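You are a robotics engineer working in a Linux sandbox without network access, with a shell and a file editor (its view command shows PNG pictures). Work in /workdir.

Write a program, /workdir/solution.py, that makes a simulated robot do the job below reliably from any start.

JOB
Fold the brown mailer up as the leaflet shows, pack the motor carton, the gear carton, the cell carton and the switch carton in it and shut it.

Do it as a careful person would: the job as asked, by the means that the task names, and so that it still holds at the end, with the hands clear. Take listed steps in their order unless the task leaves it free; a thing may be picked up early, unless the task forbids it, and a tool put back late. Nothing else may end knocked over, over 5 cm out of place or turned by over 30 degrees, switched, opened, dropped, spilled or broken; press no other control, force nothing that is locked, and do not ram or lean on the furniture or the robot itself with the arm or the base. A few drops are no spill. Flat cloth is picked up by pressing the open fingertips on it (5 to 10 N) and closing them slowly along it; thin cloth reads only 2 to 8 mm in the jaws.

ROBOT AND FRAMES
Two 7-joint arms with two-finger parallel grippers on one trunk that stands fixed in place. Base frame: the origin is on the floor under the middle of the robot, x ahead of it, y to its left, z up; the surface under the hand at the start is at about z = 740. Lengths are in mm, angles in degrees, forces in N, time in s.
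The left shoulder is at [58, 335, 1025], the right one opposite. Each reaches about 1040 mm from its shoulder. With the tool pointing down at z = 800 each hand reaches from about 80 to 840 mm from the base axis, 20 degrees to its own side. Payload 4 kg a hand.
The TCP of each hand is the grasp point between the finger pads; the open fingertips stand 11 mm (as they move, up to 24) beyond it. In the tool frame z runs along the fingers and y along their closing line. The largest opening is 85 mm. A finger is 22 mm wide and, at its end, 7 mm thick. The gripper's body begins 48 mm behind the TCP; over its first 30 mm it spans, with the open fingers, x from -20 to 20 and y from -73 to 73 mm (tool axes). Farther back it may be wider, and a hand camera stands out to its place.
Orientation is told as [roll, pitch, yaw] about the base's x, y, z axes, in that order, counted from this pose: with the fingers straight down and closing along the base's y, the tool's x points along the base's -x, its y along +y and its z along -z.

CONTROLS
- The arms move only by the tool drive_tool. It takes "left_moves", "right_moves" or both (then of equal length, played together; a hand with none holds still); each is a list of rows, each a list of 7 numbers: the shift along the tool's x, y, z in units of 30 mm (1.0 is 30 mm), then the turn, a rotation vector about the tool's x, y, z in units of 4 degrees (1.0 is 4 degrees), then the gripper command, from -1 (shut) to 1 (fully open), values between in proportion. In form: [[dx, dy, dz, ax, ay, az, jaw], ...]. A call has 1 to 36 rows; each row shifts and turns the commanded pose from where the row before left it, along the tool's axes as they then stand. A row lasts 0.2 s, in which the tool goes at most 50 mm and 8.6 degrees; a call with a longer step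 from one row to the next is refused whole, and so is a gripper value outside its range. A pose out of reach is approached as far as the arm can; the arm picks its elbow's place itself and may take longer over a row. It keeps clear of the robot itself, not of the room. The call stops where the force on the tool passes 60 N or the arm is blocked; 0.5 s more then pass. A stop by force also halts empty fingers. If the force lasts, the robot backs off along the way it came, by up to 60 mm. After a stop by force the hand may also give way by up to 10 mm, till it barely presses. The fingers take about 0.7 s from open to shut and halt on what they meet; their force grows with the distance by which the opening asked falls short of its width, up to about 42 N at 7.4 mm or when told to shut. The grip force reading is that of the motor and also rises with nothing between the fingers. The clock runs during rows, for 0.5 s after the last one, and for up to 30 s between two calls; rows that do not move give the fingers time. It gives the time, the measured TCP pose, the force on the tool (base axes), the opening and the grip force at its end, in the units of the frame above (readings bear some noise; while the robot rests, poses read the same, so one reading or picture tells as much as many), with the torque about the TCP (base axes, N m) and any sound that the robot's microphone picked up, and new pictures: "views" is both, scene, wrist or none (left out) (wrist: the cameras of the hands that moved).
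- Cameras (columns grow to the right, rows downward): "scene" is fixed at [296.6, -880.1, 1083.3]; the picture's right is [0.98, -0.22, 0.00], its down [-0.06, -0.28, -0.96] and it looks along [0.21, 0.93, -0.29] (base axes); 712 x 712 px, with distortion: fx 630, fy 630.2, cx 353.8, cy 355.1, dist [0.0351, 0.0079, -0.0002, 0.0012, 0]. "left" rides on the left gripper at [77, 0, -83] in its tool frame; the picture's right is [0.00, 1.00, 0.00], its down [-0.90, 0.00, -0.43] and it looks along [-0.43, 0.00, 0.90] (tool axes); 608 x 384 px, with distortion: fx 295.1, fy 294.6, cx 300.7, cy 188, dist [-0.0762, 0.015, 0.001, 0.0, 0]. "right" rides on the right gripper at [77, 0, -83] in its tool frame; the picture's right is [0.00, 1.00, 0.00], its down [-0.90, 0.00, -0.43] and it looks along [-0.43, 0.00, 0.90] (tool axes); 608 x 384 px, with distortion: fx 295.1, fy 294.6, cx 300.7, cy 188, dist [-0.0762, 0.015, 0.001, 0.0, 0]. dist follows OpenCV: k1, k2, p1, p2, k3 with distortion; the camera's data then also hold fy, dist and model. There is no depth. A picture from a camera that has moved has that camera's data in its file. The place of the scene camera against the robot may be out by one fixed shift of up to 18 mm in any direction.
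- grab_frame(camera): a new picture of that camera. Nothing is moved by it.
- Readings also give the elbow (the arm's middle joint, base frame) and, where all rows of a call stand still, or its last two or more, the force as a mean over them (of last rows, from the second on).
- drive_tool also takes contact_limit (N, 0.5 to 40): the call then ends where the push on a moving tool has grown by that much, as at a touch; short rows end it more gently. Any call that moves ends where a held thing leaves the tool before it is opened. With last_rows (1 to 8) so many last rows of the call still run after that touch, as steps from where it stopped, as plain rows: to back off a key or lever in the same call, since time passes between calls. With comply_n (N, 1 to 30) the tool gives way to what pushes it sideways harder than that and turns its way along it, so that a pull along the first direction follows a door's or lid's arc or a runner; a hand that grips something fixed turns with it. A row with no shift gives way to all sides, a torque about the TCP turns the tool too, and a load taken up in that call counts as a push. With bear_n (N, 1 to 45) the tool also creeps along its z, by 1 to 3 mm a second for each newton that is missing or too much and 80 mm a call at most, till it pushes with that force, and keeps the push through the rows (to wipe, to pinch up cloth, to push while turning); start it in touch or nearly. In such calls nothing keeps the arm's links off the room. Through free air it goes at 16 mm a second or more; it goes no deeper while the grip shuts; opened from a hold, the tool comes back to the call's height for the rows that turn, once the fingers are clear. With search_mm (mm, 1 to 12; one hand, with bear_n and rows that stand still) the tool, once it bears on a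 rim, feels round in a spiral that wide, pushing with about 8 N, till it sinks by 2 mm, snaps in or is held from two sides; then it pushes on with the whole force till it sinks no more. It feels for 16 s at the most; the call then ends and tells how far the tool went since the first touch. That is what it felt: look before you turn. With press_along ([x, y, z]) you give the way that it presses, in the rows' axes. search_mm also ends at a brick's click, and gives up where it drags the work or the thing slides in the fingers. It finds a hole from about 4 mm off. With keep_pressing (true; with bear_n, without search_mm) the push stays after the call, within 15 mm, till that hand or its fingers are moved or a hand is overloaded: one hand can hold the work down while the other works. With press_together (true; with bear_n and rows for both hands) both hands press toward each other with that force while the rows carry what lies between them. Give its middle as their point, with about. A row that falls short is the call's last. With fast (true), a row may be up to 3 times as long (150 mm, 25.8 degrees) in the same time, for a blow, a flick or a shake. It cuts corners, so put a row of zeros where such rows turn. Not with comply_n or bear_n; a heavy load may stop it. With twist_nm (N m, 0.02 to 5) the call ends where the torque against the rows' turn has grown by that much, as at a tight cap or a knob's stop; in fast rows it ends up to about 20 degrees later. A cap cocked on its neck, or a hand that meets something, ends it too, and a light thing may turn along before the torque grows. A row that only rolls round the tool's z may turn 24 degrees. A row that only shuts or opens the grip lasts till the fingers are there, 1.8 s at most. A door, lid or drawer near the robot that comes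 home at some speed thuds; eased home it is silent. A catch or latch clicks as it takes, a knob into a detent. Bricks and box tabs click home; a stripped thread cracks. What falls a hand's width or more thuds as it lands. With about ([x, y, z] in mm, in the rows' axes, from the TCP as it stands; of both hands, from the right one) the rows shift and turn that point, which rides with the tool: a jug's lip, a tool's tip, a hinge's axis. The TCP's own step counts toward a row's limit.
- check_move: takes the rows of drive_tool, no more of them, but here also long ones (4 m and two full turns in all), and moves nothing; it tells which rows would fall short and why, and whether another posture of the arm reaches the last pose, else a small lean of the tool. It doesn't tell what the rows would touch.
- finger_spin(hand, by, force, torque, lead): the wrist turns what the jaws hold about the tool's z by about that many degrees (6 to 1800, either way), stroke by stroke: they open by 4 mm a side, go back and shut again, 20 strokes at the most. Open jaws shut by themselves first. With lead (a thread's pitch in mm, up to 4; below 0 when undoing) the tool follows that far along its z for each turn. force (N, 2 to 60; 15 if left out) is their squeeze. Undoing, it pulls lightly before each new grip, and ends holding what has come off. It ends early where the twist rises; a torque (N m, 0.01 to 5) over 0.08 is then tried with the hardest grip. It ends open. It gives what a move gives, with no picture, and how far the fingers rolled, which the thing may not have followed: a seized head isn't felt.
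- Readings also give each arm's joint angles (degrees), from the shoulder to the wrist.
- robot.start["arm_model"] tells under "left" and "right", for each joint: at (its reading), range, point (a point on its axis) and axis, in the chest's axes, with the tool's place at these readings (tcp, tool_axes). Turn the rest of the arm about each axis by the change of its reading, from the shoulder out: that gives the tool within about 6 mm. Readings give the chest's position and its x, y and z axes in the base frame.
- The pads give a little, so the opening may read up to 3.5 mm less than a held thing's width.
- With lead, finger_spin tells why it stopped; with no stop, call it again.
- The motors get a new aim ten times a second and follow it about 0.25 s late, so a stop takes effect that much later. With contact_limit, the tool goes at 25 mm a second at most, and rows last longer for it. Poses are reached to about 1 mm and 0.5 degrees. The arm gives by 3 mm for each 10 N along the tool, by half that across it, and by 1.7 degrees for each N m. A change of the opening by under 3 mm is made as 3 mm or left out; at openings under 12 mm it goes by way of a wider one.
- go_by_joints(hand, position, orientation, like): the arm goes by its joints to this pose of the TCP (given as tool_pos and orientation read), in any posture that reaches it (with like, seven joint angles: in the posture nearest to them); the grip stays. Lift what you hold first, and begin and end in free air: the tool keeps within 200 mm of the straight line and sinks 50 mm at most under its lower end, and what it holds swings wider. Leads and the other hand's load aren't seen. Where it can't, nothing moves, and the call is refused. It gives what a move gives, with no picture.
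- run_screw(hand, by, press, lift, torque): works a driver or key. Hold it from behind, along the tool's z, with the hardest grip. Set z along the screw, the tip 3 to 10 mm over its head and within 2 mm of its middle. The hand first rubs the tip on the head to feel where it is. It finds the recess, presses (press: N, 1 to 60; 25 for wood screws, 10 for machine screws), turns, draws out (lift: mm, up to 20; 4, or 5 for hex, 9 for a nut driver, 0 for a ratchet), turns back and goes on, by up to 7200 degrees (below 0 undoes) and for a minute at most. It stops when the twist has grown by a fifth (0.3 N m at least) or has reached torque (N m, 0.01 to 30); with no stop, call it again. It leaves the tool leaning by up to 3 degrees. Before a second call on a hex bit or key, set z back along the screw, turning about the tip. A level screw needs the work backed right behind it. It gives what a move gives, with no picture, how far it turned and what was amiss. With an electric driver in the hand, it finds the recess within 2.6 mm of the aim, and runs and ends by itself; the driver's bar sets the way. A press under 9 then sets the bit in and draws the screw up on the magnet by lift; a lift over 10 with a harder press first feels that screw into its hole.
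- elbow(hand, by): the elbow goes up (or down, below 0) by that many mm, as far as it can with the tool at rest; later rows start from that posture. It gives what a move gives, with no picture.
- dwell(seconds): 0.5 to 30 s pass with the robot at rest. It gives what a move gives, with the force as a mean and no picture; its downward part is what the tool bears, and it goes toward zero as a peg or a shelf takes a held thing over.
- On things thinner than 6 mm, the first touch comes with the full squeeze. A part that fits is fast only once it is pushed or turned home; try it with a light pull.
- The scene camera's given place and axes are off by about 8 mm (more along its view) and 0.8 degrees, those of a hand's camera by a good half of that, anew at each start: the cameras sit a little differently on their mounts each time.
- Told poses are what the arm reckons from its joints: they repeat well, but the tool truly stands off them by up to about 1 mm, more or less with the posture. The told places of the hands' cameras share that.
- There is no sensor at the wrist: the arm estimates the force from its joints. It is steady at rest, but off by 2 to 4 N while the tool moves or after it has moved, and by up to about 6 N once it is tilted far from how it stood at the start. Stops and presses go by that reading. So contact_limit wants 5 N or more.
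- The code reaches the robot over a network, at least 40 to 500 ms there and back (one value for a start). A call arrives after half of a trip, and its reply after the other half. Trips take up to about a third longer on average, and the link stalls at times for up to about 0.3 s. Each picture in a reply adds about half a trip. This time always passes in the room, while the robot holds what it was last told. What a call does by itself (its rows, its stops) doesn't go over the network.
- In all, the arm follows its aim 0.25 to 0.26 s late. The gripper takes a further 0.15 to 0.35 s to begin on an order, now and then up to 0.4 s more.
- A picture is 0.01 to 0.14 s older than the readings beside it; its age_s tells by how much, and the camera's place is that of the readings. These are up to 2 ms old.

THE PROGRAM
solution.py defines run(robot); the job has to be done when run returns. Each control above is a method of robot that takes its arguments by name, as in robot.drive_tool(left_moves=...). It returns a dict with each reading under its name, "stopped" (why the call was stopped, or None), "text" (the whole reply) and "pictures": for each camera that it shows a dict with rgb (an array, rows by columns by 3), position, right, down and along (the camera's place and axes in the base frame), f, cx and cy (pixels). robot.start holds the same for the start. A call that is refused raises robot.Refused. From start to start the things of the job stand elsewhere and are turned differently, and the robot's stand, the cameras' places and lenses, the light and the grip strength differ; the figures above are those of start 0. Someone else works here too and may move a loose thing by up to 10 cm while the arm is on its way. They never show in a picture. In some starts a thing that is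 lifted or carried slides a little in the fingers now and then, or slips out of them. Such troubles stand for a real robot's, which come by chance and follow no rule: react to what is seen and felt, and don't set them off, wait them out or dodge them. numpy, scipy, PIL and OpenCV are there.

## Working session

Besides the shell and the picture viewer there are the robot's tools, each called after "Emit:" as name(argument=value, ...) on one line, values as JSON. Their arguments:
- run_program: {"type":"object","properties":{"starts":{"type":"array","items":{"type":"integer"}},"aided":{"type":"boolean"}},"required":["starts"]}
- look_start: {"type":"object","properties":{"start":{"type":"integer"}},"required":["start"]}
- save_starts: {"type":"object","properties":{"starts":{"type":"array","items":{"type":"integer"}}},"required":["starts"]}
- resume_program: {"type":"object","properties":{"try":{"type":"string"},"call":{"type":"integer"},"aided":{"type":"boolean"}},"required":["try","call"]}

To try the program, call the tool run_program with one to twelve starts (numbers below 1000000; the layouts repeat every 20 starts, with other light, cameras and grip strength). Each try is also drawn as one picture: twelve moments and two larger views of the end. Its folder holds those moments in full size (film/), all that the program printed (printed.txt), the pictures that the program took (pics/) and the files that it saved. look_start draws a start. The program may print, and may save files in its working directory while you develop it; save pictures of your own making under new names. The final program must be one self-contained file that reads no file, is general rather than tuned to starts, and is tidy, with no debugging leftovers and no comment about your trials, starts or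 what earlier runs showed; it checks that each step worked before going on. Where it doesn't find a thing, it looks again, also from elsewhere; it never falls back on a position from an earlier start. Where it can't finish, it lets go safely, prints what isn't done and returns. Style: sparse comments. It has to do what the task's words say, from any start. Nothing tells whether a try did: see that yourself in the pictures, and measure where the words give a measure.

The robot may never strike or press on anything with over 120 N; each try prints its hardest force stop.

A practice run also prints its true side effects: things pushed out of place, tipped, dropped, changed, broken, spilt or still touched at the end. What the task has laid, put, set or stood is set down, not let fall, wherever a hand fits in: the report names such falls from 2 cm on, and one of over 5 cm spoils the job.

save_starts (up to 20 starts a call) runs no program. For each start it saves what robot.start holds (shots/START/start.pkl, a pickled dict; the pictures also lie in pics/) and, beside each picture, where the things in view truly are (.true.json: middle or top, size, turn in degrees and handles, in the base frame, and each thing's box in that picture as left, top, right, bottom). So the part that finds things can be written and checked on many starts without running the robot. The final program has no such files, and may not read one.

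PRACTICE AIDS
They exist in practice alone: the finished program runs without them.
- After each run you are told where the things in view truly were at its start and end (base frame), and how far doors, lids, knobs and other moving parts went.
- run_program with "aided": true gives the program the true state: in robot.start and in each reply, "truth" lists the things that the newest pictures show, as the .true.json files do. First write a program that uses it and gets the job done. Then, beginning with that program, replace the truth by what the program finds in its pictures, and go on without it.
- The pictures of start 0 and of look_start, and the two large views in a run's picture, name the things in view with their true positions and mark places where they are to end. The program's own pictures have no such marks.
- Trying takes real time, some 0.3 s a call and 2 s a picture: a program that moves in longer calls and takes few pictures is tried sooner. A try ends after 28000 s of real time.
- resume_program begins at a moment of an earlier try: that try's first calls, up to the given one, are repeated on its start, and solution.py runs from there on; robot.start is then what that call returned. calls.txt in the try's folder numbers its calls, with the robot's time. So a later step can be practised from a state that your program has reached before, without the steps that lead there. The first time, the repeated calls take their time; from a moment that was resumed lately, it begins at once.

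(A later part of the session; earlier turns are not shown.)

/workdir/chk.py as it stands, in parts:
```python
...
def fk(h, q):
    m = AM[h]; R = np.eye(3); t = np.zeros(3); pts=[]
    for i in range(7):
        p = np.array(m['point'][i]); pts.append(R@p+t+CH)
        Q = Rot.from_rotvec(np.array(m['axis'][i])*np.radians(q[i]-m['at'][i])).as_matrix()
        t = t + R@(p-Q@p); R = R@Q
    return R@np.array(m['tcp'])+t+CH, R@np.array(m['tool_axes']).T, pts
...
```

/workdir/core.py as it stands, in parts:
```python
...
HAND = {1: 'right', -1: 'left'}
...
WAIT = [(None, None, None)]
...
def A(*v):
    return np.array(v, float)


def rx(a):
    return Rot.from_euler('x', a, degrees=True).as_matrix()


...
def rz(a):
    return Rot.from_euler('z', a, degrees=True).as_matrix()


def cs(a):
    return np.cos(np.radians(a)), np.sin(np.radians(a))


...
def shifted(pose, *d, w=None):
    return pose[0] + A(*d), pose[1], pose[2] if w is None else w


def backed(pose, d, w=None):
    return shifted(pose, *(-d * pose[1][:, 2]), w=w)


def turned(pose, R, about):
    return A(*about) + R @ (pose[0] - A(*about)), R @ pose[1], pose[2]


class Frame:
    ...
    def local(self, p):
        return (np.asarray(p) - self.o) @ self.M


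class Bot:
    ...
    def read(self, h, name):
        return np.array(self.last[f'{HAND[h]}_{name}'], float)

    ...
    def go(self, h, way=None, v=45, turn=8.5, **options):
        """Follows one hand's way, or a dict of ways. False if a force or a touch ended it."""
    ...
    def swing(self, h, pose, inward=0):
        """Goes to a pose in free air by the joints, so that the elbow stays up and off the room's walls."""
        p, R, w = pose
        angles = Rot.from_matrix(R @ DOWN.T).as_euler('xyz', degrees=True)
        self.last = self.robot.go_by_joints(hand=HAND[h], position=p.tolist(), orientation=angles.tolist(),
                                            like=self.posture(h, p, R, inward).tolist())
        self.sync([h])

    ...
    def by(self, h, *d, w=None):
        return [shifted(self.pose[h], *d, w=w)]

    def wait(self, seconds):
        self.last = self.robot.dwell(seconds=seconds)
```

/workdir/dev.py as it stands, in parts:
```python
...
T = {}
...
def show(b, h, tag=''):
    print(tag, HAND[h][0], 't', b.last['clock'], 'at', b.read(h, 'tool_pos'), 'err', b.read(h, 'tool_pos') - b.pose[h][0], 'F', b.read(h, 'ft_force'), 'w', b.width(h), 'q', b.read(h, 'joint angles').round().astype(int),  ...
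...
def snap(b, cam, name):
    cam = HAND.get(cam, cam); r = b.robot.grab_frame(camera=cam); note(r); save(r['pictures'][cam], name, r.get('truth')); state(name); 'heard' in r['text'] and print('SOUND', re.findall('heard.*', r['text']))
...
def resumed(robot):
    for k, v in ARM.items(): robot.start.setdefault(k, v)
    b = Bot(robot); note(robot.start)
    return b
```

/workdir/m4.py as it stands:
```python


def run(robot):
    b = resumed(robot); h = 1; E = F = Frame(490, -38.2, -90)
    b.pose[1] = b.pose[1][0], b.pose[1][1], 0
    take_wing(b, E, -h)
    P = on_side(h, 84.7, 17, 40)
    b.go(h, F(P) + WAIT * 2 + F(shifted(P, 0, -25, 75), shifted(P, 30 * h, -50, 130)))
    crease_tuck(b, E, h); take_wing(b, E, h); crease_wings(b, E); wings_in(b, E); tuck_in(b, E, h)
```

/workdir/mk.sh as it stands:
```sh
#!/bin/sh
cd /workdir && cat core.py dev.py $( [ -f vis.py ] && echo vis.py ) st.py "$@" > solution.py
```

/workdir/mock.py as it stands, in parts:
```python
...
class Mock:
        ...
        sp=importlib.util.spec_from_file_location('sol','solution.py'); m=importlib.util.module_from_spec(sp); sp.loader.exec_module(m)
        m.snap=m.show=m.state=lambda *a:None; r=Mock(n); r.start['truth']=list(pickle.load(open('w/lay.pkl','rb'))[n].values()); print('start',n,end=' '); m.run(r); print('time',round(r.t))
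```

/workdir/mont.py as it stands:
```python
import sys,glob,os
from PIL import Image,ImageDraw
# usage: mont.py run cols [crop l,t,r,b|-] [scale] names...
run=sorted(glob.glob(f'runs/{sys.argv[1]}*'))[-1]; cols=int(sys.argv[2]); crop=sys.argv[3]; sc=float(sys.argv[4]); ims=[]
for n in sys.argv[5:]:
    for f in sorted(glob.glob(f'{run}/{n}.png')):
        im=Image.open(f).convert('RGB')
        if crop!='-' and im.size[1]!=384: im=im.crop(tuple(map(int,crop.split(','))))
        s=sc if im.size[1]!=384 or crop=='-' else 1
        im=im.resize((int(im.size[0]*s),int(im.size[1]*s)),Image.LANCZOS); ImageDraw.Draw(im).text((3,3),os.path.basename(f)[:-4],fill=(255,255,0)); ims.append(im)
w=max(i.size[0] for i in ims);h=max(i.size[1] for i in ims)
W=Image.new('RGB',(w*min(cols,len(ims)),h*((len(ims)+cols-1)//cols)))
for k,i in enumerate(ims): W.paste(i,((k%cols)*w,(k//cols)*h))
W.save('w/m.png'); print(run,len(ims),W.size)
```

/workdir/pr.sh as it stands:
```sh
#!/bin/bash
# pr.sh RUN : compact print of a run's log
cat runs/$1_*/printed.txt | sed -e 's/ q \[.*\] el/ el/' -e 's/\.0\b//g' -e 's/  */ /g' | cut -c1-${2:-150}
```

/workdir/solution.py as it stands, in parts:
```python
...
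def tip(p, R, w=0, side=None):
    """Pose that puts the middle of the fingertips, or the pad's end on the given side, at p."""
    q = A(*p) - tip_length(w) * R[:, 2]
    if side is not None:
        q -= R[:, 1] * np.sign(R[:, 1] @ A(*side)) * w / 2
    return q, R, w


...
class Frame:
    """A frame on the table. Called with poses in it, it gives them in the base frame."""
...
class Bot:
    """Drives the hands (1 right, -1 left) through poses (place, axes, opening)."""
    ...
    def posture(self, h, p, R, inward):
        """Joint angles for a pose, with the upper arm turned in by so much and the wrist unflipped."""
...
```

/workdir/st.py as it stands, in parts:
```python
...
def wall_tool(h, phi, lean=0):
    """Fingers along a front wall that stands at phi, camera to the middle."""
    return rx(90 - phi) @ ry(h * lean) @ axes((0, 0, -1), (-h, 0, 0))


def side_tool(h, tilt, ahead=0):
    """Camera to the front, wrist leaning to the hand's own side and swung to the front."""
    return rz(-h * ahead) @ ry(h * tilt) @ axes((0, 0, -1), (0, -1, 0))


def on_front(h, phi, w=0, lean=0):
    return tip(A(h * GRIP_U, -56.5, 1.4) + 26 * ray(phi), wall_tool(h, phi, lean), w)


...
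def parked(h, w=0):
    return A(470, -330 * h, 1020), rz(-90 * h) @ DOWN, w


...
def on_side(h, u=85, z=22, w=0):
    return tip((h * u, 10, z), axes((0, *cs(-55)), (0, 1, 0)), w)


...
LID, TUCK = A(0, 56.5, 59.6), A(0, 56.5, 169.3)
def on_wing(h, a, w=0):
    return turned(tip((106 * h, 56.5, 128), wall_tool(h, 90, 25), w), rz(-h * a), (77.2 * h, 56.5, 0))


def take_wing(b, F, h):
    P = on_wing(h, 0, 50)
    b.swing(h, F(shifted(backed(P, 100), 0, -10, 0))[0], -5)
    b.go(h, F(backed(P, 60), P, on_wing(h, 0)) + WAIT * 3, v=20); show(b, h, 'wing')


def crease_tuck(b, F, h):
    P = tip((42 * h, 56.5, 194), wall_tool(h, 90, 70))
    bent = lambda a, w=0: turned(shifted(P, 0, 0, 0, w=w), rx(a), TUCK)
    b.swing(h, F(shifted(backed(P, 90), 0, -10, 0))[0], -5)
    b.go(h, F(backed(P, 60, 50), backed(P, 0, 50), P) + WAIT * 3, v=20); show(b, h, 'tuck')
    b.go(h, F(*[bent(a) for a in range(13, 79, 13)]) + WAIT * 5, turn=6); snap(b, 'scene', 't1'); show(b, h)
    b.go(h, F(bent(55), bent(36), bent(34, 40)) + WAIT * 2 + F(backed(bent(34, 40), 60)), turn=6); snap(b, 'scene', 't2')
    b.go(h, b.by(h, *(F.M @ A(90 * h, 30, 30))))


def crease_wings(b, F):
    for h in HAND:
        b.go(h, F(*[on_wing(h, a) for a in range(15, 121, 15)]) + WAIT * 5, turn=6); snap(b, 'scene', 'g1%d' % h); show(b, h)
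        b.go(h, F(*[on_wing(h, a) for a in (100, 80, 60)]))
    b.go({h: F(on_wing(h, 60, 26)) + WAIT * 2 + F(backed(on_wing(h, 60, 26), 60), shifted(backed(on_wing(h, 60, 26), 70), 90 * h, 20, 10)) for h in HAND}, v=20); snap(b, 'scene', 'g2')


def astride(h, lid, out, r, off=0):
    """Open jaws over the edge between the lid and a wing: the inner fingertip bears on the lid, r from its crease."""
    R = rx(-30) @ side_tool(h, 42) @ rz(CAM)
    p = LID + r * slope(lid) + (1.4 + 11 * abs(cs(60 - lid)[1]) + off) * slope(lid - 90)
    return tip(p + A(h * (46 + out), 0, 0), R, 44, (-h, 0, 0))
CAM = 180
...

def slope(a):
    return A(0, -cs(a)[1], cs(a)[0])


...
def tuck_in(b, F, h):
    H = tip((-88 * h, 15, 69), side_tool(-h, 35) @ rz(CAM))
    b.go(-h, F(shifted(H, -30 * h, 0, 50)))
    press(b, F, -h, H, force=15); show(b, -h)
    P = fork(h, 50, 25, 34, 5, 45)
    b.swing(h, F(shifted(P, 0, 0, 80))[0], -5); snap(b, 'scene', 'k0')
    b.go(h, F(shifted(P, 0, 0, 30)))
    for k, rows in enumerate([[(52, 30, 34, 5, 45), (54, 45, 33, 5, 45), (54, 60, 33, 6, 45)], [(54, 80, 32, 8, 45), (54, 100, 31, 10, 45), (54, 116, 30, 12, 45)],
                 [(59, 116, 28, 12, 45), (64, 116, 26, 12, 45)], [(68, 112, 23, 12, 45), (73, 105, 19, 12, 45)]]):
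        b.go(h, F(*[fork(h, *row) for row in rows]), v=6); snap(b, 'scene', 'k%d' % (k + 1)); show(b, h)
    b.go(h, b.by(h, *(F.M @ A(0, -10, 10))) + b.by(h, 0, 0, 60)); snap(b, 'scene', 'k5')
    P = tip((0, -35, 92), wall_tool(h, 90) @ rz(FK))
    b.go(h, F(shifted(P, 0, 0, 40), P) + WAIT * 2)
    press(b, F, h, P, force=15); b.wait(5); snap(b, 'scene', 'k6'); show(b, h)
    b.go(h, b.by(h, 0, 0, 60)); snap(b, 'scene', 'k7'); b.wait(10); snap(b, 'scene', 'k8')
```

```bash
cd /workdir; sed -i 's/^FK = 0/FK = 180/' st.py; for L in 80 90; do sed -i -E "s/(P = tip\(\(42 \* h, 56.5, 194\), wall_tool\(h, 90,) [0-9]+\)/\1 $L)/" st.py; ./mk.sh m4.py; echo L=$L; python3 mock.py 14; done; python3 - <<'E'
import importlib.util,numpy as np,chk,mock
sp=importlib.util.spec_from_file_location('sol','solution.py'); m=importlib.util.module_from_spec(sp); sp.loader.exec_module(m)
b=m.Bot(mock.Mock(14)); F=m.Frame(490,-38,-90)
for lean in (60,70,80,90):
  for inw in (-25,-5,10):
    P=F(m.tip((42,56.5,194),m.wall_tool(1,90,lean)))[0]
    q=b.posture(1,P[0],P[1],inw); print(lean,inw,q.round(),chk.fk('right',q)[2][3].round())
E
```

```text
L=80
start 14 [run:489 r j6=-26 jump32 el473] [crease_tuck:424 r el433] [crease_tuck:425 r el670] [crease_tuck:426 r el691] [crease_tuck:427 r el706] time 116
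L=90
start 14 [run:489 r j6=-26 jump32 el473] [crease_tuck:424 r el484] [crease_tuck:425 r el651] [crease_tuck:426 r el672] [crease_tuck:427 r el688] time 116
60 -25 [-25.  47. -33.  96. -47.  54. 124.] [ 335. -465. 1313.]
60 -5 [ -5.  42.  -0.  97. -66.  70. 136.] [ 340. -360. 1338.]
60 10 [ 10.  43.  23.  98. -76.  83. 141.] [ 347. -285. 1329.]
70 -25 [-25.  52. -28.  97. -58.  61. 137.] [ 357. -475. 1285.]
70 -5 [ -5.  48.   4.  98. -74.  80. 146.] [ 371. -363. 1307.]
70 10 [ 10.  50.  28.  98. -84.  96. 149.] [ 382. -279. 1291.]
80 -25 [-25.  58. -25.  96. -64.  68. 146.] [ 381. -486. 1248.]
80 -5 [ -5.  55.   7.  97. -80.  90. 153.] [ 402. -365. 1268.]
80 10 [ 10.  58.  31.  98. -91. 108. 154.] [ 415. -274. 1244.]
90 -25 [-25.  66. -24.  95. -68.  76. 152.] [ 404. -497. 1201.]
90 -5 [ -5.  62.   8.  96. -85. 100. 158.] [ 430. -368. 1222.]
90 10 [ 10.  66.  32.  96. -97. 118. 158.] [ 441. -269. 1193.]/workdir/solution.py:490: UserWarning: Gimbal lock detected. Setting third angle to zero since it is not possible to uniquely determine all angles.
  crease_tuck(b, E, h); take_wing(b, E, h); crease_wings(b, E); wings_in(b, E); tuck_in(b, E, h)
/workdir/solution.py:217: UserWarning: Gimbal lock detected. Setting third angle to zero since it is not possible to uniquely determine all angles.
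  why = _send(b, steps, **k)
```

```bash
cd /workdir; python3 - <<'E'
s=open('st.py').read()
i=s.index('def crease_tuck'); j=s.index('def astride')
s=s[:i]+'''def leave_wing(b, F, h):
    P = on_wing(h, 60, 26)
    b.go(h, F(P) + WAIT * 2 + F(backed(P, 60), shifted(backed(P, 70), 90 * h, 20, 10)), v=25)


def crease_wing(b, F, h):
    b.go(h, F(*[on_wing(h, a) for a in range(15, 121, 15)]) + WAIT * 5, turn=6); snap(b, 'scene', 'g1%d' % h); show(b, h)
    b.go(h, F(*[on_wing(h, a) for a in (100, 80, 60)]))


def crease_tuck(b, F):
    P = tip((42, 56.5, 194), wall_tool(1, 90, 80) @ rz(180))
    bent = lambda a, w=0: turned(shifted(P, 0, 0, 0, w=w), rx(a), TUCK)
    b.swing(1, F(shifted(backed(P, 90), 0, 0, 20))[0], -5)
    b.go(1, F(backed(P, 55, 50), backed(P, 0, 50), P) + WAIT * 3, v=20); show(b, 1, 'tuck')
    b.go(1, F(*[bent(a) for a in range(13, 79, 13)]) + WAIT * 5, turn=6); snap(b, 'scene', 't1'); show(b, 1)
    b.go(1, F(bent(55), bent(36), bent(34, 30)) + WAIT * 2 + F(backed(bent(34, 30), 60), shifted(backed(bent(34, 30), 90), 0, 20, 20)), turn=6); snap(b, 'scene', 't2')


'''+s[j:]
open('st.py','w').write(s)
s=open('m4.py').read()
s=s.replace("crease_tuck(b, E, h); take_wing(b, E, h); crease_wings(b, E); wings_in","take_wing(b, E, 1); crease_wing(b, E, 1); crease_wing(b, E, -1); leave_wing(b, E, 1); crease_tuck(b, E); leave_wing(b, E, -1); wings_in")
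open('m4.py','w').write(s)
E
./mk.sh m4.py; python3 mock.py 14
```

```text
start 14 [run:491 r j6=-26 jump32 el473] [crease_tuck:435 r el511] [crease_tuck:436 r el519] time 117
```

Emit:
resume_program(try="027_start14", call=138, aided=true)

```text
start 14: the program ran to its end; ended at 462 s after 59 calls; force stops 0; side effects: kit mailer lid is still touched; kit mailer flap is still touched; picture: runs/028_start14/film.png
truly, at the start (base frame, mm): brown mailer middle [558.0, -33.0, 741.0], turned -95.0 degrees; motor carton middle [634.0, 253.0, 755.0], turned -105.0 degrees; brown mailer inside top [562.0, -33.0, 743.0], turned -95.0 degrees; gear carton middle [632.0, -413.0, 754.0], turned -84.0 degrees; cell carton middle [544.0, -423.0, 753.0], turned -88.0 degrees; switch carton middle [720.0, 237.0, 753.0], turned -101.0 degrees; brown mailer left inner wall middle [573.0, 148.0, 741.0], turned to 0.0 degrees (shut 90.0, open 0.0); brown mailer left wall top middle [571.0, 116.0, 741.0], turned to 0.0 degrees (shut 90.0, open 0.0); brown mailer left front ear middle [483.0, 84.0, 741.0], turned to -0.0 degrees (shut 90.0, open 0.0); brown mailer left outer wall middle [568.0, 84.0, 741.0], turned to -0.0 degrees (shut 90.0, open 0.0); brown mailer right inner wall middle [543.0, -214.0, 741.0], turned to 0.0 degrees (shut 90.0, open 0.0); brown mailer right wall top middle [545.0, -182.0, 741.0], turned to 0.0 degrees (shut 90.0, open 0.0); brown mailer left back ear middle [651.0, 70.0, 741.0], turned to 0.0 degrees (shut 90.0, open 0.0); brown mailer right front ear middle [465.0, -135.0, 741.0], turned to -0.0 degrees (shut 90.0, open 0.0); brown mailer right outer wall middle [548.0, -150.0, 741.0], turned to -0.0 degrees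 (shut 90.0, open 0.0); white kit tray middle [677.0, 245.0, 745.0], turned -101.0 degrees
truly, at the end (base frame, mm): brown mailer middle [390.0, 13.0, 802.0], turned -91.0 degrees; motor carton middle [634.0, 253.0, 755.0], turned -105.0 degrees; brown mailer inside top [394.0, 13.0, 802.0], turned -91.0 degrees; gear carton middle [632.0, -413.0, 754.0], turned -84.0 degrees; cell carton middle [544.0, -423.0, 753.0], turned -88.0 degrees; switch carton middle [720.0, 237.0, 753.0], turned -101.0 degrees; brown mailer right lid wing middle [440.0, -74.0, 900.0], turned to 64.9 degrees (shut 90.0, open 0.0); brown mailer lid middle [460.0, 12.0, 899.0], turned to 14.4 degrees (shut 90.0, open 0.0); brown mailer tuck flap middle [457.0, 12.0, 928.0], turned to 172.0 degrees (shut 90.0, open 0.0); brown mailer back wall middle [452.0, 12.0, 816.0], turned to 89.2 degrees (shut 90.0, open 0.0); brown mailer right wall top middle [403.0, -73.0, 858.0], turned to 90.2 degrees (shut 90.0, open 0.0); brown mailer left back ear middle [429.0, 98.0, 821.0], turned to 89.5 degrees (shut 90.0, open 0.0); brown mailer right back ear middle [427.0, -73.0, 821.0], turned to 89.5 degrees (shut 90.0, open 0.0); brown mailer right outer wall middle [396.0, -76.0, 830.0], turned to 89.5 degrees (shut 90.0, open 0.0); brown mailer left inner wall middle [398.0, 94.0, 830.0], turned to 87.5 degrees (shut 90.0, open 0.0); brown mailer left outer wall middle [398.0, 101.0, 830.0], turned to 89.5 degrees (shut 90.0, open 0.0)
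truly, parts that move: brown mailer left inner wall turns from 90 (shut) to 0 (open) degrees: 0 at the start, 0 to 110.1 on the way, 87.5 at the end; brown mailer left wall top turns from 90 (shut) to 0 (open) degrees: 0 at the start, 0 to 99 on the way, 89 at the end; brown mailer left front ear turns from 90 (shut) to 0 (open) degrees: -0 at the start, -0 to 90.8 on the way, 89.5 at the end; brown mailer left outer wall turns from 90 (shut) to 0 (open) degrees: -0 at the start, -0 to 90.4 on the way, 89.5 at the end; brown mailer right inner wall turns from 90 (shut) to 0 (open) degrees: 0 at the start, 0 to 109.4 on the way, 89.1 at the end; brown mailer right wall top turns from 90 (shut) to 0 (open) degrees: 0 at the start, 0 to 99.6 on the way, 90.2 at the end; brown mailer left back ear turns from 90 (shut) to 0 (open) degrees: 0 at the start, 0 to 90.7 on the way, 89.5 at the end; brown mailer right front ear turns from 90 (shut) to 0 (open) degrees: -0 at the start, -0 to 90 on the way, 89.5 at the end
llw=87 low=90 lwt=85 l=38 rbe=90 rfe=90 riw=93 rlw=87 row=90 rwt=86 tf=28
 r t 406.7 at [ 469.5 -118.   847.5] err [-0.6 -1.6  0.2] F [0.9 2.  2. ] w 44.1 q [ 15  53  25  91 -57  87  24] el -249.0
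 l t 406.7 at [469.3  40.4 847.3] err [-0.8  0.4 -0. ] F [ 0.   0.6 -0.2] w 44.1 q [ 14  51   8  89 -54  75  13] el 258.0
   v5 [434.0, -39.0, 741.0] -90.0 0 bw=91 fw=89 lbe=90 lfe=90 liw=94 llw=67 low=90 lwt=85 l=20 rbe=90 rfe=90 riw=93 rlw=66 row=90 rwt=86 tf=28
 l t 413.4 at [504.   63.8 810.2] err [0. 0. 0.] F [-0.1 -0.1 -0.1] w 0.0 q [ 15  43   5 106 -63  43  40] el 262.0
   k0 [440.0, 10.0, 741.0] -82.0 0 bw=91 fw=90 lbe=90 lfe=90 liw=94 llw=64 low=90 lwt=85 l=17 rbe=90 rfe=90 riw=93 rlw=66 row=90 rwt=86 tf=29
   k1 [439.0, 10.0, 741.0] -83.0 0 bw=91 fw=90 lbe=90 lfe=90 liw=90 llw=67 low=89 lwt=89 l=24 rbe=90 rfe=90 riw=93 rlw=67 row=90 rwt=89 tf=128
 r t 428.7 at [449.5 -37.6 879.9] err [2.4 0.6 3.7] F [1.7 1.9 5.6] w 45.1 q [  10   40  -47   97   41   56 -163] el -291.0
   k2 [439.0, 8.0, 745.0] -81.0 3 bw=91 fw=90 lbe=90 lfe=90 liw=90 llw=64 low=90 lwt=89 l=18 rbe=90 rfe=90 riw=93 rlw=65 row=90 rwt=89 tf=135
 r t 431.2 at [469.6 -37.6 862. ] err [1.  0.6 1. ] F [-0.9 -0.4 -0.9] w 44.4 q [  19   36  -32  101   39   45 -162] el -255.0
   k3 [440.0, 9.0, 742.0] -81.0 1 bw=91 fw=90 lbe=90 lfe=90 liw=90 llw=64 low=90 lwt=89 l=19 rbe=90 rfe=90 riw=93 rlw=65 row=90 rwt=89 tf=136
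 r t 433.4 at [466.4 -37.6 853.6] err [2.5 0.6 5.7] F [ 0.  -2.6  8.9] w 45.1 q [  23   36  -27  102   38   41 -161] el -242.0
   k4 [440.0, 9.0, 742.0] -81.0 0 bw=91 fw=90 lbe=90 lfe=90 liw=90 llw=64 low=90 lwt=89 l=21 rbe=90 rfe=90 riw=93 rlw=65 row=90 rwt=89 tf=134
 r t 435.4 at [463.4 -37.6 851.7] err [ 6.4  0.6 12.8] F [ 3.3 -5.2 18.2] w 46.5 q [  26   34  -22  105   36   38 -162] el -232.0
   k5 [434.0, 7.0, 780.0] -86.0 2 bw=90 fw=90 lbe=90 lfe=90 liw=90 llw=64 low=90 lwt=89 l=15 rbe=90 rfe=90 riw=90 rlw=65 row=90 rwt=89 tf=131
   k6 [386.0, 14.0, 766.0] -90.0 26 bw=89 fw=90 lbe=90 lfe=90 liw=90 llw=66 low=90 lwt=89 l=26 rbe=90 rfe=90 riw=89 rlw=68 row=90 rwt=90 tf=172
 r t 448.3 at [459.3 -36.7 857.5] err [ 0.3  0.3 -0.4] F [ 0.5 -1.8 13. ] w 10.1 q [  18   40  -30   92   24   54 -146] el -253.0
   k7 [390.0, 13.0, 802.0] -91.0 14 bw=89 fw=90 lbe=90 lfe=90 liw=88 llw=66 low=90 lwt=89 l=14 rbe=90 rfe=90 riw=89 rlw=65 row=90 rwt=90 tf=172
   k8 [390.0, 13.0, 802.0] -91.0 14 bw=89 fw=90 lbe=90 lfe=90 liw=88 llw=66 low=90 lwt=89 l=14 rbe=90 rfe=90 riw=89 rlw=65 row=90 rwt=90 tf=172
```

```bash
cd /workdir; ./pr.sh 028 | head -32 | sed -e 's/bw=.*llw/llw/' -e 's/low=[0-9]* lwt=[0-9]*//' -e 's/rbe.*rlw/rlw/' -e 's/row=[0-9]* rwt=[0-9]*//'; python3 mont.py 028 4 120,180,460,480 1 g11 g1-1 t1 t2 v0 v1 v2 v3 v4 v5 k0 k1
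```

```text
wing l t 320.2 at [546.7 77.9 890.4] err [ 0.2 -0.1 0.5] F [ 0.8 0.3 -1.1] w 2.8 el 334
wing r t 337.1 at [ 547.1 -154.4 889.9] err [ 0.6 0. -0. ] F [ 0.8 0.4 -1.7] w 2.8 el -345
 g11 [491, -38, 742] -89 0 bw=89 fw=89 lbe=90 lwt=85 rlw=120 
 r t 343.6 at [512.1 -94.1 890.4] err [-0.6 1.8 0.5] F [ 1.3 2.1 -0.5] w 3.1 el -25
 g1-1 [491, -40, 741] -88 0 llw=118 lwt=85 rlw=62 
 l t 353.3 at [512.1 20.2 890.8] err [-0.6 0.7 0.9] F [0. 4. 0.6] w 2.8 el 19
tuck r t 368.5 at [ 546.1 -104.4 938.5] err [-0.4 -0.4 0.3] F [-0.8 -0.6 -0.1] w 2.8 el -337
 t1 [507, -33, 744] -88 2 llw=60  l=10 rlw=59  tf=64
 r t 373.8 at [ 516.8 -104.8 916.5] err [-1.4 -0.8 1.2] F [-2.4 -1.4 3.6] w 3.8 el -359
 t2 [496, -42, 747] -92 3 llw=61  l=4 rlw=63  tf=28
 v0 [495, -39, 741] -91 0 llw=61  rlw=63  tf=28
 v1 [469, -38, 741] -90 0 llw=90  l=8 rlw=90  tf=28
 r t 394.7 at [ 521.7 -114. 897.3] err [-0.1 -2.6 1.2] F [ 0.3 -4.4 0.8] w 44.4 el -255
 l t 394.7 at [521.4 36.4 896.5] err [-0.4 1.4 0.4] F [ 0.1 3.5 -1.4] w 44.4 el 258
 v2 [460, -39, 741] -90 0 llw=91  l=15 rlw=90  tf=28
 r t 397.3 at [ 499.8 -113.8 883.5] err [-0.2 -2.4 1. ] F [ 0.2 -2.4 1.3] w 44.4 el -249
 l t 397.3 at [500.2 36.5 883.3] err [0.2 1.5 0.8] F [2. 4.5 0.5] w 44.4 el 257
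 v3 [452, -39, 741] -90 0 llw=90  l=28 rlw=92  tf=28
 r t 399.8 at [ 480.2 -113.8 862.4] err [-0.4 -1.4 0.9] F [-0.3 -2.7 0.5] w 44.4 el -247
 l t 399.8 at [480. 36.7 862.1] err [-0.6 0.7 0.6] F [1.1 2.5 0.9] w 44.4 el 257
 v4 [447, -39, 741] -89 0 llw=87  l=38 rlw=87  tf=28
 r t 406.7 at [ 469.5 -118. 847.5] err [-0.6 -1.6 0.2] F [0.9 2. 2. ] w 44.1 el -249
 l t 406.7 at [469.3 40.4 847.3] err [-0.8 0.4 -0. ] F [ 0. 0.6 -0.2] w 44.1 el 258
 v5 [434, -39, 741] -90 0 llw=67  l=20 rlw=66  tf=28
 l t 413.4 at [504. 63.8 810.2] err [0. 0. 0.] F [-0.1 -0.1 -0.1] w 0 el 262
 k0 [440, 10, 741] -82 0 llw=64  l=17 rlw=66  tf=29
 k1 [439, 10, 741] -83 0 llw=67  l=24 rlw=67  tf=128
 r t 428.7 at [449.5 -37.6 879.9] err [2.4 0.6 3.7] F [1.7 1.9 5.6] w 45.1 el -291
 k2 [439, 8, 745] -81 3 llw=64  l=18 rlw=65  tf=135
 r t 431.2 at [469.6 -37.6 862. ] err [1. 0.6 1. ] F [-0.9 -0.4 -0.9] w 44.4 el -255
 k3 [440, 9, 742] -81 1 llw=64  l=19 rlw=65  tf=136
 r t 433.4 at [466.4 -37.6 853.6] err [2.5 0.6 5.7] F [ 0. -2.6 8.9] w 45.1 el -242
runs/028_start14 12 (1360, 900)
```

View /workdir/w/m.png

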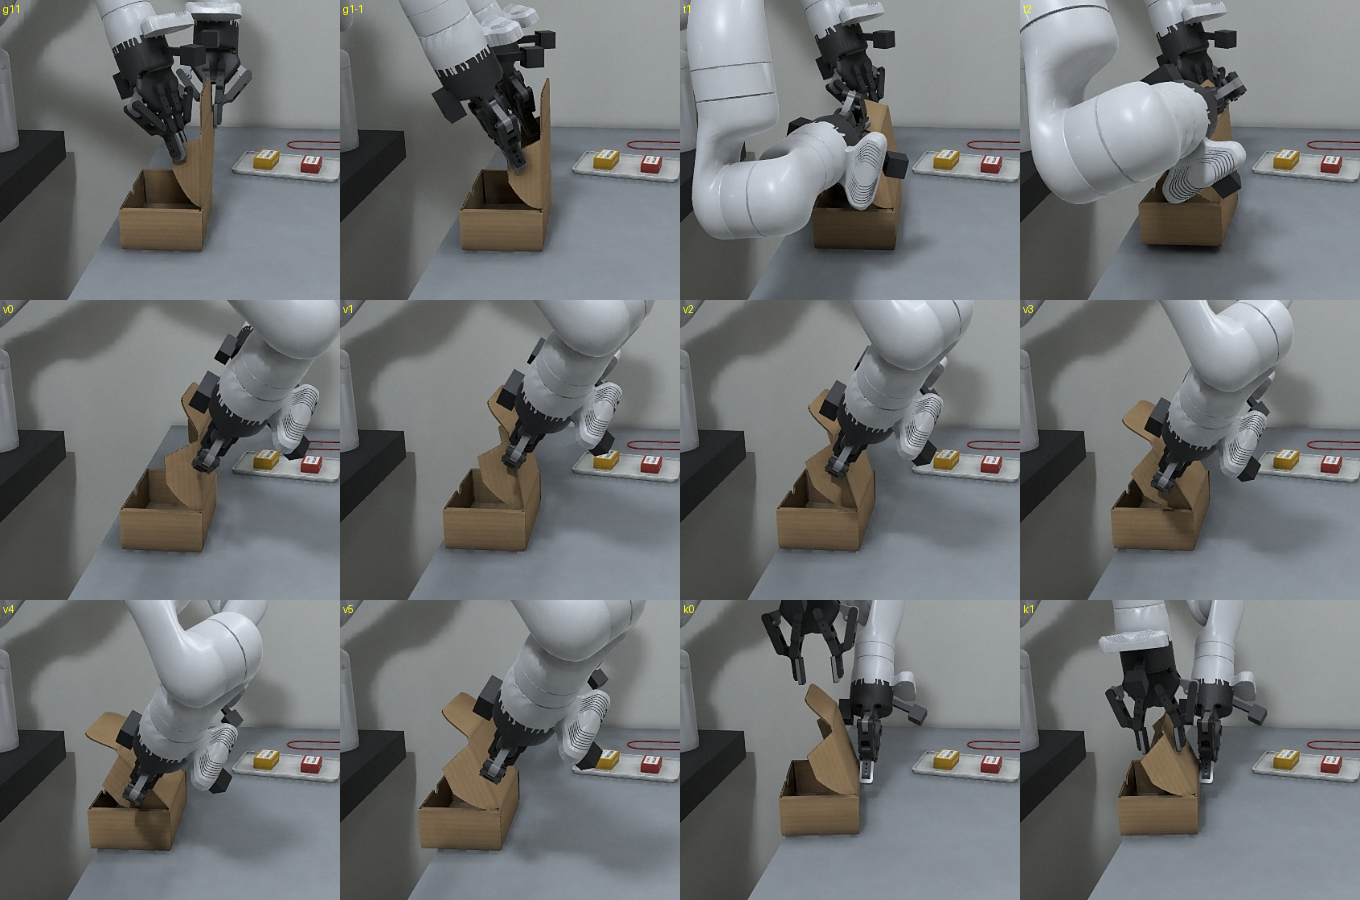

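```bash
cd /workdir
python3 - <<'E'
s=open('st.py').read()
i=s.index('def crease_tuck'); j=s.index('def slope')
s=s[:i]+'''def hold_front(b, F, h):
    P = on_front(h, 90, 45, 10)
    b.swing(h, F(backed(P, 110))[0], -5)
    b.go(h, F(backed(P, 50), P, on_front(h, 90, 0, 10)) + WAIT * 3, v=20); show(b, h, 'front')


def leave_front(b, F, h):
    P = on_front(h, 90, 30, 10)
    b.go(h, F(P) + WAIT * 2 + F(backed(P, 50), shifted(backed(P, 70), 90 * h, -10, 50)))


def crease_tuck(b, F):
    P = tip((48, 56.5, 194), wall_tool(1, 90, 86) @ rz(180))
    bent = lambda a, w=0: turned(shifted(P, 0, 0, 0, w=w), rx(a), TUCK)
    b.swing(1, F(shifted(backed(P, 90), 0, 0, 20))[0], -5)
    b.go(1, F(backed(P, 55, 50), backed(P, 0, 50), P) + WAIT * 3, v=20); show(b, 1, 'tuck')
    b.go(1, F(*[bent(a) for a in range(15, 91, 15)]) + WAIT * 5, turn=6); snap(b, 'scene', 't1'); show(b, 1)
    b.go(1, F(bent(65), bent(42), bent(40, 30)) + WAIT * 2 + F(backed(bent(40, 30), 60), shifted(backed(bent(40, 30), 100), 0, 20, 30)), turn=6); snap(b, 'scene', 't2')


def astride(h, lid, out, r, off=0):
    """Open jaws over the edge between the lid and a wing: the inner fingertip bears on the lid, r from its crease."""
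    R = rx(lid - 45) @ side_tool(h, 42) @ rz(180)
    return tip(LID + r * slope(lid) + (9.2 + off) * slope(lid - 90) + A(h * (52.6 + out), 0, 0), R, 35, (-h, 0, 0))


def wings_in(b, F):
    both = lambda *rows: {h: F(*[astride(h, *row) for row in rows]) for h in HAND}
    for h in HAND:
        b.swing(h, F(shifted(astride(h, 15, 70, 100, 50), 0, 0, 50))[0], 6)
    b.go(both((0, 50, 100, 12), (0, 16, 100, 4))); snap(b, 'scene', 'v0')
    b.go(both((0, 8, 99, 2), (0, -6, 98, 1), (0, -6, 95)), v=4); snap(b, 'scene', 'v1'); show(b, 1); show(b, -1)
    b.go(both(*[(a, -6, 94) for a in (10, 20, 33)]), v=8); snap(b, 'scene', 'v2'); show(b, 1); show(b, -1)
    b.go(both((42, -6, 94), (50, -6, 94)), v=8); snap(b, 'scene', 'v3'); show(b, 1); show(b, -1)
    b.go(both((60, -4, 94), (71, -2, 94)), v=8); b.wait(6); snap(b, 'scene', 'v4'); show(b, 1); show(b, -1)
    b.go(both((66, 3, 94), (55, 6, 94), (45, 10, 94), (45, 70, 94, 50)), v=12); snap(b, 'scene', 'v5')


SIZES = dict(motor=(58, 36, 22), switch=(52, 34, 18), gear=(48, 36, 20), cell=(56, 32, 18))


def pack(b, F, h, name, u, v, push=0):
    m = T[name + ' carton']; lengthwise = name == 'cell'
    length, width, height = SIZES[name]
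    w, R = (length, side_tool(h, 0)) if lengthwise else (width, rx(20) @ side_tool(h, 0))
    aim = -90 if lengthwise else -90 - 90 * h
    C = Frame(*m['centre'][:2], aim + (m['yaw'] + (0 if lengthwise else 90) - aim + 90) % 180 - 90, 744)
    grasp = lambda x, y, z, opening: shifted(tip((0, 0 if lengthwise else 2, 7 if lengthwise else 8), R, w), x, y, z, w=opening)
    b.swing(h, C(grasp(0, 0, 110, 0))[0], 6)
    b.go(h, C(grasp(0, 0, 40, w + 26), grasp(0, 0, 0, w + 26)) + WAIT + C(grasp(0, 0, 0, w - 6)) + WAIT * 3, v=20); show(b, h, name)
    f0 = b.read(h, 'ft_force')
    b.go(h, C(grasp(0, 0, 85, w - 6)) + WAIT * 3); show(b, h, 'up'); snap(b, h, name + '0')
    b.go(h, F(grasp(u, v, 88, w - 6)), v=35); snap(b, h, name + '1')
    b.go(h, F(grasp(u, v, 14, w - 6)), v=20)
    b.go(h, F(grasp(u, v, 1.5, w - 6)), v=4); show(b, h, 'down')
    b.go(h, F(grasp(u, v, 2.5, w + 5)) + WAIT * 3 + F(grasp(u, v, 26, w + 5)), v=12)
    if push:
        at = lambda x, z: tip((x - np.sign(push) * (w / 2 + 13), v + 2, z), R)
        b.go(h, F(at(u - np.sign(push) * 5, 42)) + WAIT * 2 + F(at(u - np.sign(push) * 5, 11)), v=15)
        b.go(h, F(at(u + push, 11), at(u + push - np.sign(push) * 3, 14)), v=7)
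    b.go(h, b.by(h, 0, 0, 40) + b.by(h, *(F.M @ A(0, -20, 100)))); snap(b, h, name + '2'); snap(b, 'scene', name + '3')
    for k in SIZES: print(k, F.local(T[k + ' carton']['centre']), T[k + ' carton']['yaw'], end='; ')
    print()


'''+s[j:]
s=s.replace('''    H = tip((-88 * h, 15, 69), side_tool(-h, 35) @ rz(CAM))
    b.go(-h, F(shifted(H, -30 * h, 0, 50)))''','''    H = tip((-88 * h, 0, 69), side_tool(-h, 35) @ rz(180))
    b.go(-h, F(shifted(H, -30 * h, 0, 50, w=0)) + WAIT * 2)''')
open('st.py','w').write(s)
open('m4.py','w').write('''

def run(robot):
    b = resumed(robot); h = 1; E = F = Frame(490.5, -38, -90)
    b.pose[1] = b.pose[1][0], b.pose[1][1], 0
    snap(b, 'scene', 'a')
    P = on_side(h, 84.7, 17, 40)
    b.go(h, F(P) + WAIT * 2 + F(shifted(P, 0, -25, 75), shifted(P, 30 * h, -50, 130))); b.swing(1, parked(1))
    pack(b, F, -1, 'switch', 28, 22, 26); pack(b, F, -1, 'motor', -28, 21, -25); b.swing(-1, parked(-1))
    pack(b, F, 1, 'gear', 0, 22); pack(b, F, 1, 'cell', 0, -27); b.swing(1, parked(1))
    hold_front(b, F, -1); crease_tuck(b, F); take_wing(b, F, 1); leave_front(b, F, -1); take_wing(b, F, -1)
    crease_wing(b, E, 1); crease_wing(b, E, -1); leave_wing(b, E, 1); leave_wing(b, E, -1); wings_in(b, E); tuck_in(b, E, h)
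''')
E
./mk.sh m4.py; sed -i "s/m.run(r)/m.note({'truth':r.start['truth']}); m.run(r)/" mock.py; python3 mock.py 14 2>&1 | grep -v '^motor'
```

```text
start 14 [run:527 r j6=-26 jump32 el473] motor [-291.   143.5   15. ] -105.0; switch [-275.   229.5   13. ] -101.0; gear [375.  141.5  14. ] -84.0; cell [385.   53.5  13. ] -88.0; 
[crease_tuck:445 r el441] [crease_tuck:446 r el542] [crease_tuck:447 r el555] [leave_front:438 l el428] [wings_in:463 r el428] [wings_in:464 l j6=-29 el524] [wings_in:464 r j6=-21 el602] [wings_in:465 l j6=-17 el514] [wings_in:465 r j6=-6 el566] time 217
```

```bash
cd /workdir; python3 - <<'E'
s=open('st.py').read()
s=s.replace('''    R = rx(lid - 45) @ side_tool(h, 42) @ rz(180)
    return tip(LID + r * slope(lid) + (9.2 + off) * slope(lid - 90)''','''    lead = min(45, 82 - lid)
    R = rx(lid + lead - 90) @ side_tool(h, 42) @ rz(180)
    return tip(LID + r * slope(lid) + (1.4 + 11 * cs(lead)[1] + off) * slope(lid - 90)''')
s=s.replace("both((42, -6, 94), (50, -6, 94))","both((42, -6, 93), (50, -5, 91))").replace("both((60, -4, 94), (71, -2, 94))","both((60, -1, 91), (70, 1, 92))")
open('st.py','w').write(s)
E
./mk.sh m4.py; python3 mock.py 14 2>&1 | grep -v '^motor'
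```

```text
start 14 [run:528 r j6=-26 jump32 el473] motor [-291.   143.5   15. ] -105.0; switch [-275.   229.5   13. ] -101.0; gear [375.  141.5  14. ] -84.0; cell [385.   53.5  13. ] -88.0; 
[crease_tuck:445 r el441] [crease_tuck:446 r el542] [crease_tuck:447 r el555] [leave_front:438 l el428] [wings_in:466 r el430] time 217
```

Emit:
resume_program(try="027_start14", call=138, aided=true)

```text
start 14: the program ran to its end; ended at 605 s after 118 calls; force stops 0; side effects: kit mailer on the floor; picture: runs/029_start14/film.png
truly, at the start (base frame, mm): brown mailer middle [558.0, -33.0, 741.0], turned -95.0 degrees; motor carton middle [634.0, 253.0, 755.0], turned -105.0 degrees; brown mailer inside top [562.0, -33.0, 743.0], turned -95.0 degrees; gear carton middle [632.0, -413.0, 754.0], turned -84.0 degrees; cell carton middle [544.0, -423.0, 753.0], turned -88.0 degrees; switch carton middle [720.0, 237.0, 753.0], turned -101.0 degrees; brown mailer left inner wall middle [573.0, 148.0, 741.0], turned to 0.0 degrees (shut 90.0, open 0.0); brown mailer left wall top middle [571.0, 116.0, 741.0], turned to 0.0 degrees (shut 90.0, open 0.0); brown mailer left front ear middle [483.0, 84.0, 741.0], turned to -0.0 degrees (shut 90.0, open 0.0); brown mailer left outer wall middle [568.0, 84.0, 741.0], turned to -0.0 degrees (shut 90.0, open 0.0); brown mailer right inner wall middle [543.0, -214.0, 741.0], turned to 0.0 degrees (shut 90.0, open 0.0); brown mailer right wall top middle [545.0, -182.0, 741.0], turned to 0.0 degrees (shut 90.0, open 0.0); brown mailer left back ear middle [651.0, 70.0, 741.0], turned to 0.0 degrees (shut 90.0, open 0.0); brown mailer right front ear middle [465.0, -135.0, 741.0], turned to -0.0 degrees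 (shut 90.0, open 0.0); brown mailer right outer wall middle [548.0, -150.0, 741.0], turned to -0.0 degrees (shut 90.0, open 0.0); white kit tray middle [677.0, 245.0, 745.0], turned -101.0 degrees
truly, at the end (base frame, mm): motor carton middle [509.0, 15.0, 751.0], turned -180.0 degrees; gear carton middle [512.0, -38.0, 750.0], turned 0.0 degrees; cell carton middle [466.0, -38.0, 749.0], turned -90.0 degrees; switch carton middle [494.0, -183.0, 749.0], turned -165.0 degrees; white kit tray middle [677.0, 245.0, 745.0], turned -101.0 degrees; white kit tray middle [588.0, -418.0, 745.0], turned -84.0 degrees; red lead middle [753.0, 400.0, 743.0]
truly, parts that move: brown mailer left inner wall turns from 90 (shut) to 0 (open) degrees: 0 at the start, 0 to 94 on the way, 94 at the end; brown mailer left wall top turns from 90 (shut) to 0 (open) degrees: 0 at the start, 0 to 85.4 on the way, 85.3 at the end; brown mailer left front ear turns from 90 (shut) to 0 (open) degrees: -0 at the start, -0 to 89.5 on the way, 89.5 at the end; brown mailer left outer wall turns from 90 (shut) to 0 (open) degrees: -0 at the start, -0 to 89.5 on the way, 89.5 at the end; brown mailer right inner wall turns from 90 (shut) to 0 (open) degrees: 0 at the start, 0 to 94 on the way, 93.1 at the end; brown mailer right wall top turns from 90 (shut) to 0 (open) degrees: 0 at the start, 0 to 86.5 on the way, 86.2 at the end; brown mailer left back ear turns from 90 (shut) to 0 (open) degrees: 0 at the start, 0 to 0 on the way, 0 at the end; brown mailer right front ear turns from 90 (shut) to 0 (open) degrees: -0 at the start, -0 to 89.5 on the way, 89.5 at the end
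6 q [ 16  42  10  95 -58  65  23] el 258.0
   v3 [262.0, -280.0, 75.0] -148.0 111 bw=89 fw=89 liw=94 lwt=85 rbe=90 rfe=90 riw=94 row=90 rwt=86
 r t 538.2 at [ 482.1 -114.4  868.9] err [-0.6 -0.2 -0.3] F [ 0.4 -1.  -0.4] w 34.6 q [  7  40   8 104 -57  62  37] el -305.0
 l t 538.2 at [482.3  38.4 868.7] err [-0.4  0.2 -0.5] F [ 0.5 -0.4 -0.7] w 34.6 q [ 16  40   8 103 -62  57  32] el 262.0
   v4 [262.0, -280.0, 75.0] -148.0 111 bw=89 fw=89 liw=94 lwt=85 rbe=90 rfe=90 riw=94 row=90 rwt=86
 r t 547.6 at [ 462.2 -120.6  839.7] err [-0.4 -0.4 -0.4] F [ 0.4 -1.  -1.7] w 34.6 q [  5  42   7 109 -59  58  43] el -311.0
 l t 547.6 at [462.8  44.3 839.7] err [ 0.2  0.1 -0.4] F [ 0.4 -0.8 -0.1] w 34.6 q [ 14  42   6 108 -65  54  39] el 265.0
   v5 [262.0, -280.0, 75.0] -148.0 111 bw=89 fw=89 liw=94 lwt=85 rbe=90 rfe=90 riw=94 row=90 rwt=86
 l t 556.1 at [490.   64.2 810.4] err [0. 0. 0.] F [ 0.4  0.9 -1.6] w 0.0 q [ 17  42   8 109 -66  44  44] el 255.0
   k0 [262.0, -280.0, 75.0] -148.0 111 bw=89 fw=89 liw=94 lwt=85 rbe=90 rfe=90 riw=94 row=90 rwt=86
   k1 [262.0, -280.0, 75.0] -148.0 111 bw=89 fw=89 liw=94 lwt=85 rbe=90 rfe=90 riw=94 row=90 rwt=86
 r t 572.1 at [448.1 -37.6 876.3] err [0.5 0.4 0.1] F [ 0.6 -0.3 -0.5] w 44.8 q [  10   40  -47   97   41   56 -163] el -289.0
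   k2 [262.0, -280.0, 75.0] -148.0 111 bw=89 fw=89 liw=94 lwt=85 rbe=90 rfe=90 riw=94 row=90 rwt=86
 r t 574.7 at [469.7 -37.  861.1] err [0.6 1.  0.1] F [-0.9  0.5 -1.2] w 44.8 q [  19   36  -32  101   39   45 -162] el -255.0
   k3 [262.0, -280.0, 75.0] -148.0 111 bw=89 fw=89 liw=94 lwt=85 rbe=90 rfe=90 riw=94 row=90 rwt=86
 r t 576.8 at [464.8 -37.3 847.7] err [ 0.4  0.7 -0.2] F [ 0.4 -0.1 -0.4] w 44.8 q [  22   36  -27  102   38   41 -162] el -241.0
   k4 [262.0, -280.0, 75.0] -148.0 111 bw=89 fw=89 liw=94 lwt=85 rbe=90 rfe=90 riw=94 row=90 rwt=86
 r t 578.8 at [457.9 -37.6 838.5] err [ 0.4  0.4 -0.4] F [ 0.7 -1.4 -1.2] w 44.8 q [  26   36  -23  104   36   38 -161] el -229.0
   k5 [262.0, -280.0, 75.0] -148.0 111 bw=89 fw=89 liw=94 lwt=85 rbe=90 rfe=90 riw=94 row=90 rwt=86
   k6 [262.0, -280.0, 75.0] -148.0 111 bw=89 fw=89 liw=94 lwt=85 rbe=90 rfe=90 riw=94 row=90 rwt=86
 r t 591.5 at [456.4 -37.4 823.3] err [  0.    0.3 -14.8] F [-0.1  1.2  0.9] w 0.0 q [  19   43  -28   94   25   49 -147] el -243.0
   k7 [262.0, -280.0, 75.0] -148.0 111 bw=89 fw=89 liw=94 lwt=85 rbe=90 rfe=90 riw=94 row=90 rwt=86
   k8 [262.0, -280.0, 75.0] -148.0 111 bw=89 fw=89 liw=94 lwt=85 rbe=90 rfe=90 riw=94 row=90 rwt=86
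```

```bash
cd /workdir; ./pr.sh 029 | head -36 | sed -e 's/bw=.*//' ; python3 mont.py 029 3 - 0.8 switch0 switch1 switch2 motor0 motor1 motor2 cell0 cell1 cell2
```

```text
 a [491, -37, 742] -90 0 
switch l t 335 at [718.4 230.6 773.9] err [-0.5 -0.5 -0.1] F [-0.2 1.2 1.1] w 33.9 el 295
up l t 336.7 at [718.5 231.3 859.4] err [-0.4 0.2 0.4] F [0.2 1.9 0.6] w 33.9 el 295
 switch0 [499, -40, 741] -94 0 
 switch1 [337, -199, 131] -123 85 
SOUND 342.2 ['heard: thud']
down l t 343.7 at [505.2 -65.3 771.5] err [-1.3 0.7 0. ] F [1.4 0.5 0.8] w 33.9 el 195
 switch2 [262, -280, 74] -148 110 
 switch3 [262, -280, 74] -148 110 
motor [-291. 143.5 15. ] -105; switch [49. 24.5 9. ] -173; gear [375. 141.5 14. ] -84; cell [385. 53.5 13. ] -88; 
motor l t 358.8 at [631.7 247.9 774.4] err [-0.8 0.6 0.6] F [-0.3 1.4 2.2] w 36 el 287
up l t 360.6 at [632.1 247.5 858.8] err [-0.4 0.2 0. ] F [ 0.2 0.9 -0.3] w 36 el 296
 motor0 [262, -280, 74] -148 110 
 motor1 [262, -280, 74] -148 110 
down l t 367.2 at [503.9 -9. 770.7] err [-1.7 1. -0.6] F [ 1.3 1.2 -0.3] w 36 el 199
 motor2 [262, -280, 74] -148 110 
 motor3 [262, -280, 74] -148 110 
motor [-53. 18.5 11. ] -180; switch [145. 3.5 9. ] -165; gear [375. 141.5 14. ] -84; cell [385. 53.5 13. ] -88; 
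gear r t 385.8 at [ 631.5 -406.9 774.3] err [0.1 0.2 0.5] F [ 0.5 0.8 -0.5] w 36 el -302
up r t 387.5 at [ 631.3 -407.8 860.1] err [-0.1 -0.7 1.3] F [-0.8 -0.7 -0.1] w 36 el -311
 gear0 [262, -280, 74] -148 110 
 gear1 [262, -280, 74] -148 110 
down r t 394.7 at [506.6 -38.4 772.9] err [ 0. -0.4 1.6] F [ 0.4 -2. 1.7] w 36 el -164
 gear2 [262, -280, 74] -148 110 
 gear3 [262, -280, 74] -148 110 
motor [-53. 18.5 11. ] -180; switch [145. 3.5 9. ] -165; gear [ 0. 21.5 10. ] 0; cell [385. 53.5 13. ] -88; 
cell r t 417.9 at [ 543.3 -423.2 771.2] err [-0.7 -0.2 0.2] F [-0.7 1.5 1.9] w 56 el -315
up r t 419.6 at [ 543.2 -423.8 855.6] err [-0.8 -0.8 -0.4] F [ 0.1 -0.7 -1.7] w 56 el -305
 cell0 [262, -280, 74] -148 110 
 cell1 [262, -280, 74] -148 110 
down r t 426.8 at [464.9 -37.5 768.1] err [ 1.4 0.5 -0.4] F [ 0.2 -2.2 -0.5] w 56 el 4
 cell2 [262, -280, 74] -148 110 
 cell3 [262, -280, 74] -148 110 
motor [-53. 18.5 11. ] -180; switch [145. 3.5 9. ] -165; gear [ 0. 21.5 10. ] 0; cell [ -0. -24.5 9. ] -90; 
front l t 453 at [433.3 23.4 790.8] err [-0.7 -0.8 -0.4] F [ 0.9 -0.3 -0.6] w 0 el 319
tuck r t 463.6 at [ 547.2 -109.7 936.1] err [0.2 0.5 0.4] F [-0.9 1.4 -1.6] w 0 el -384
runs/029_start14 9 (1458, 921)
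```

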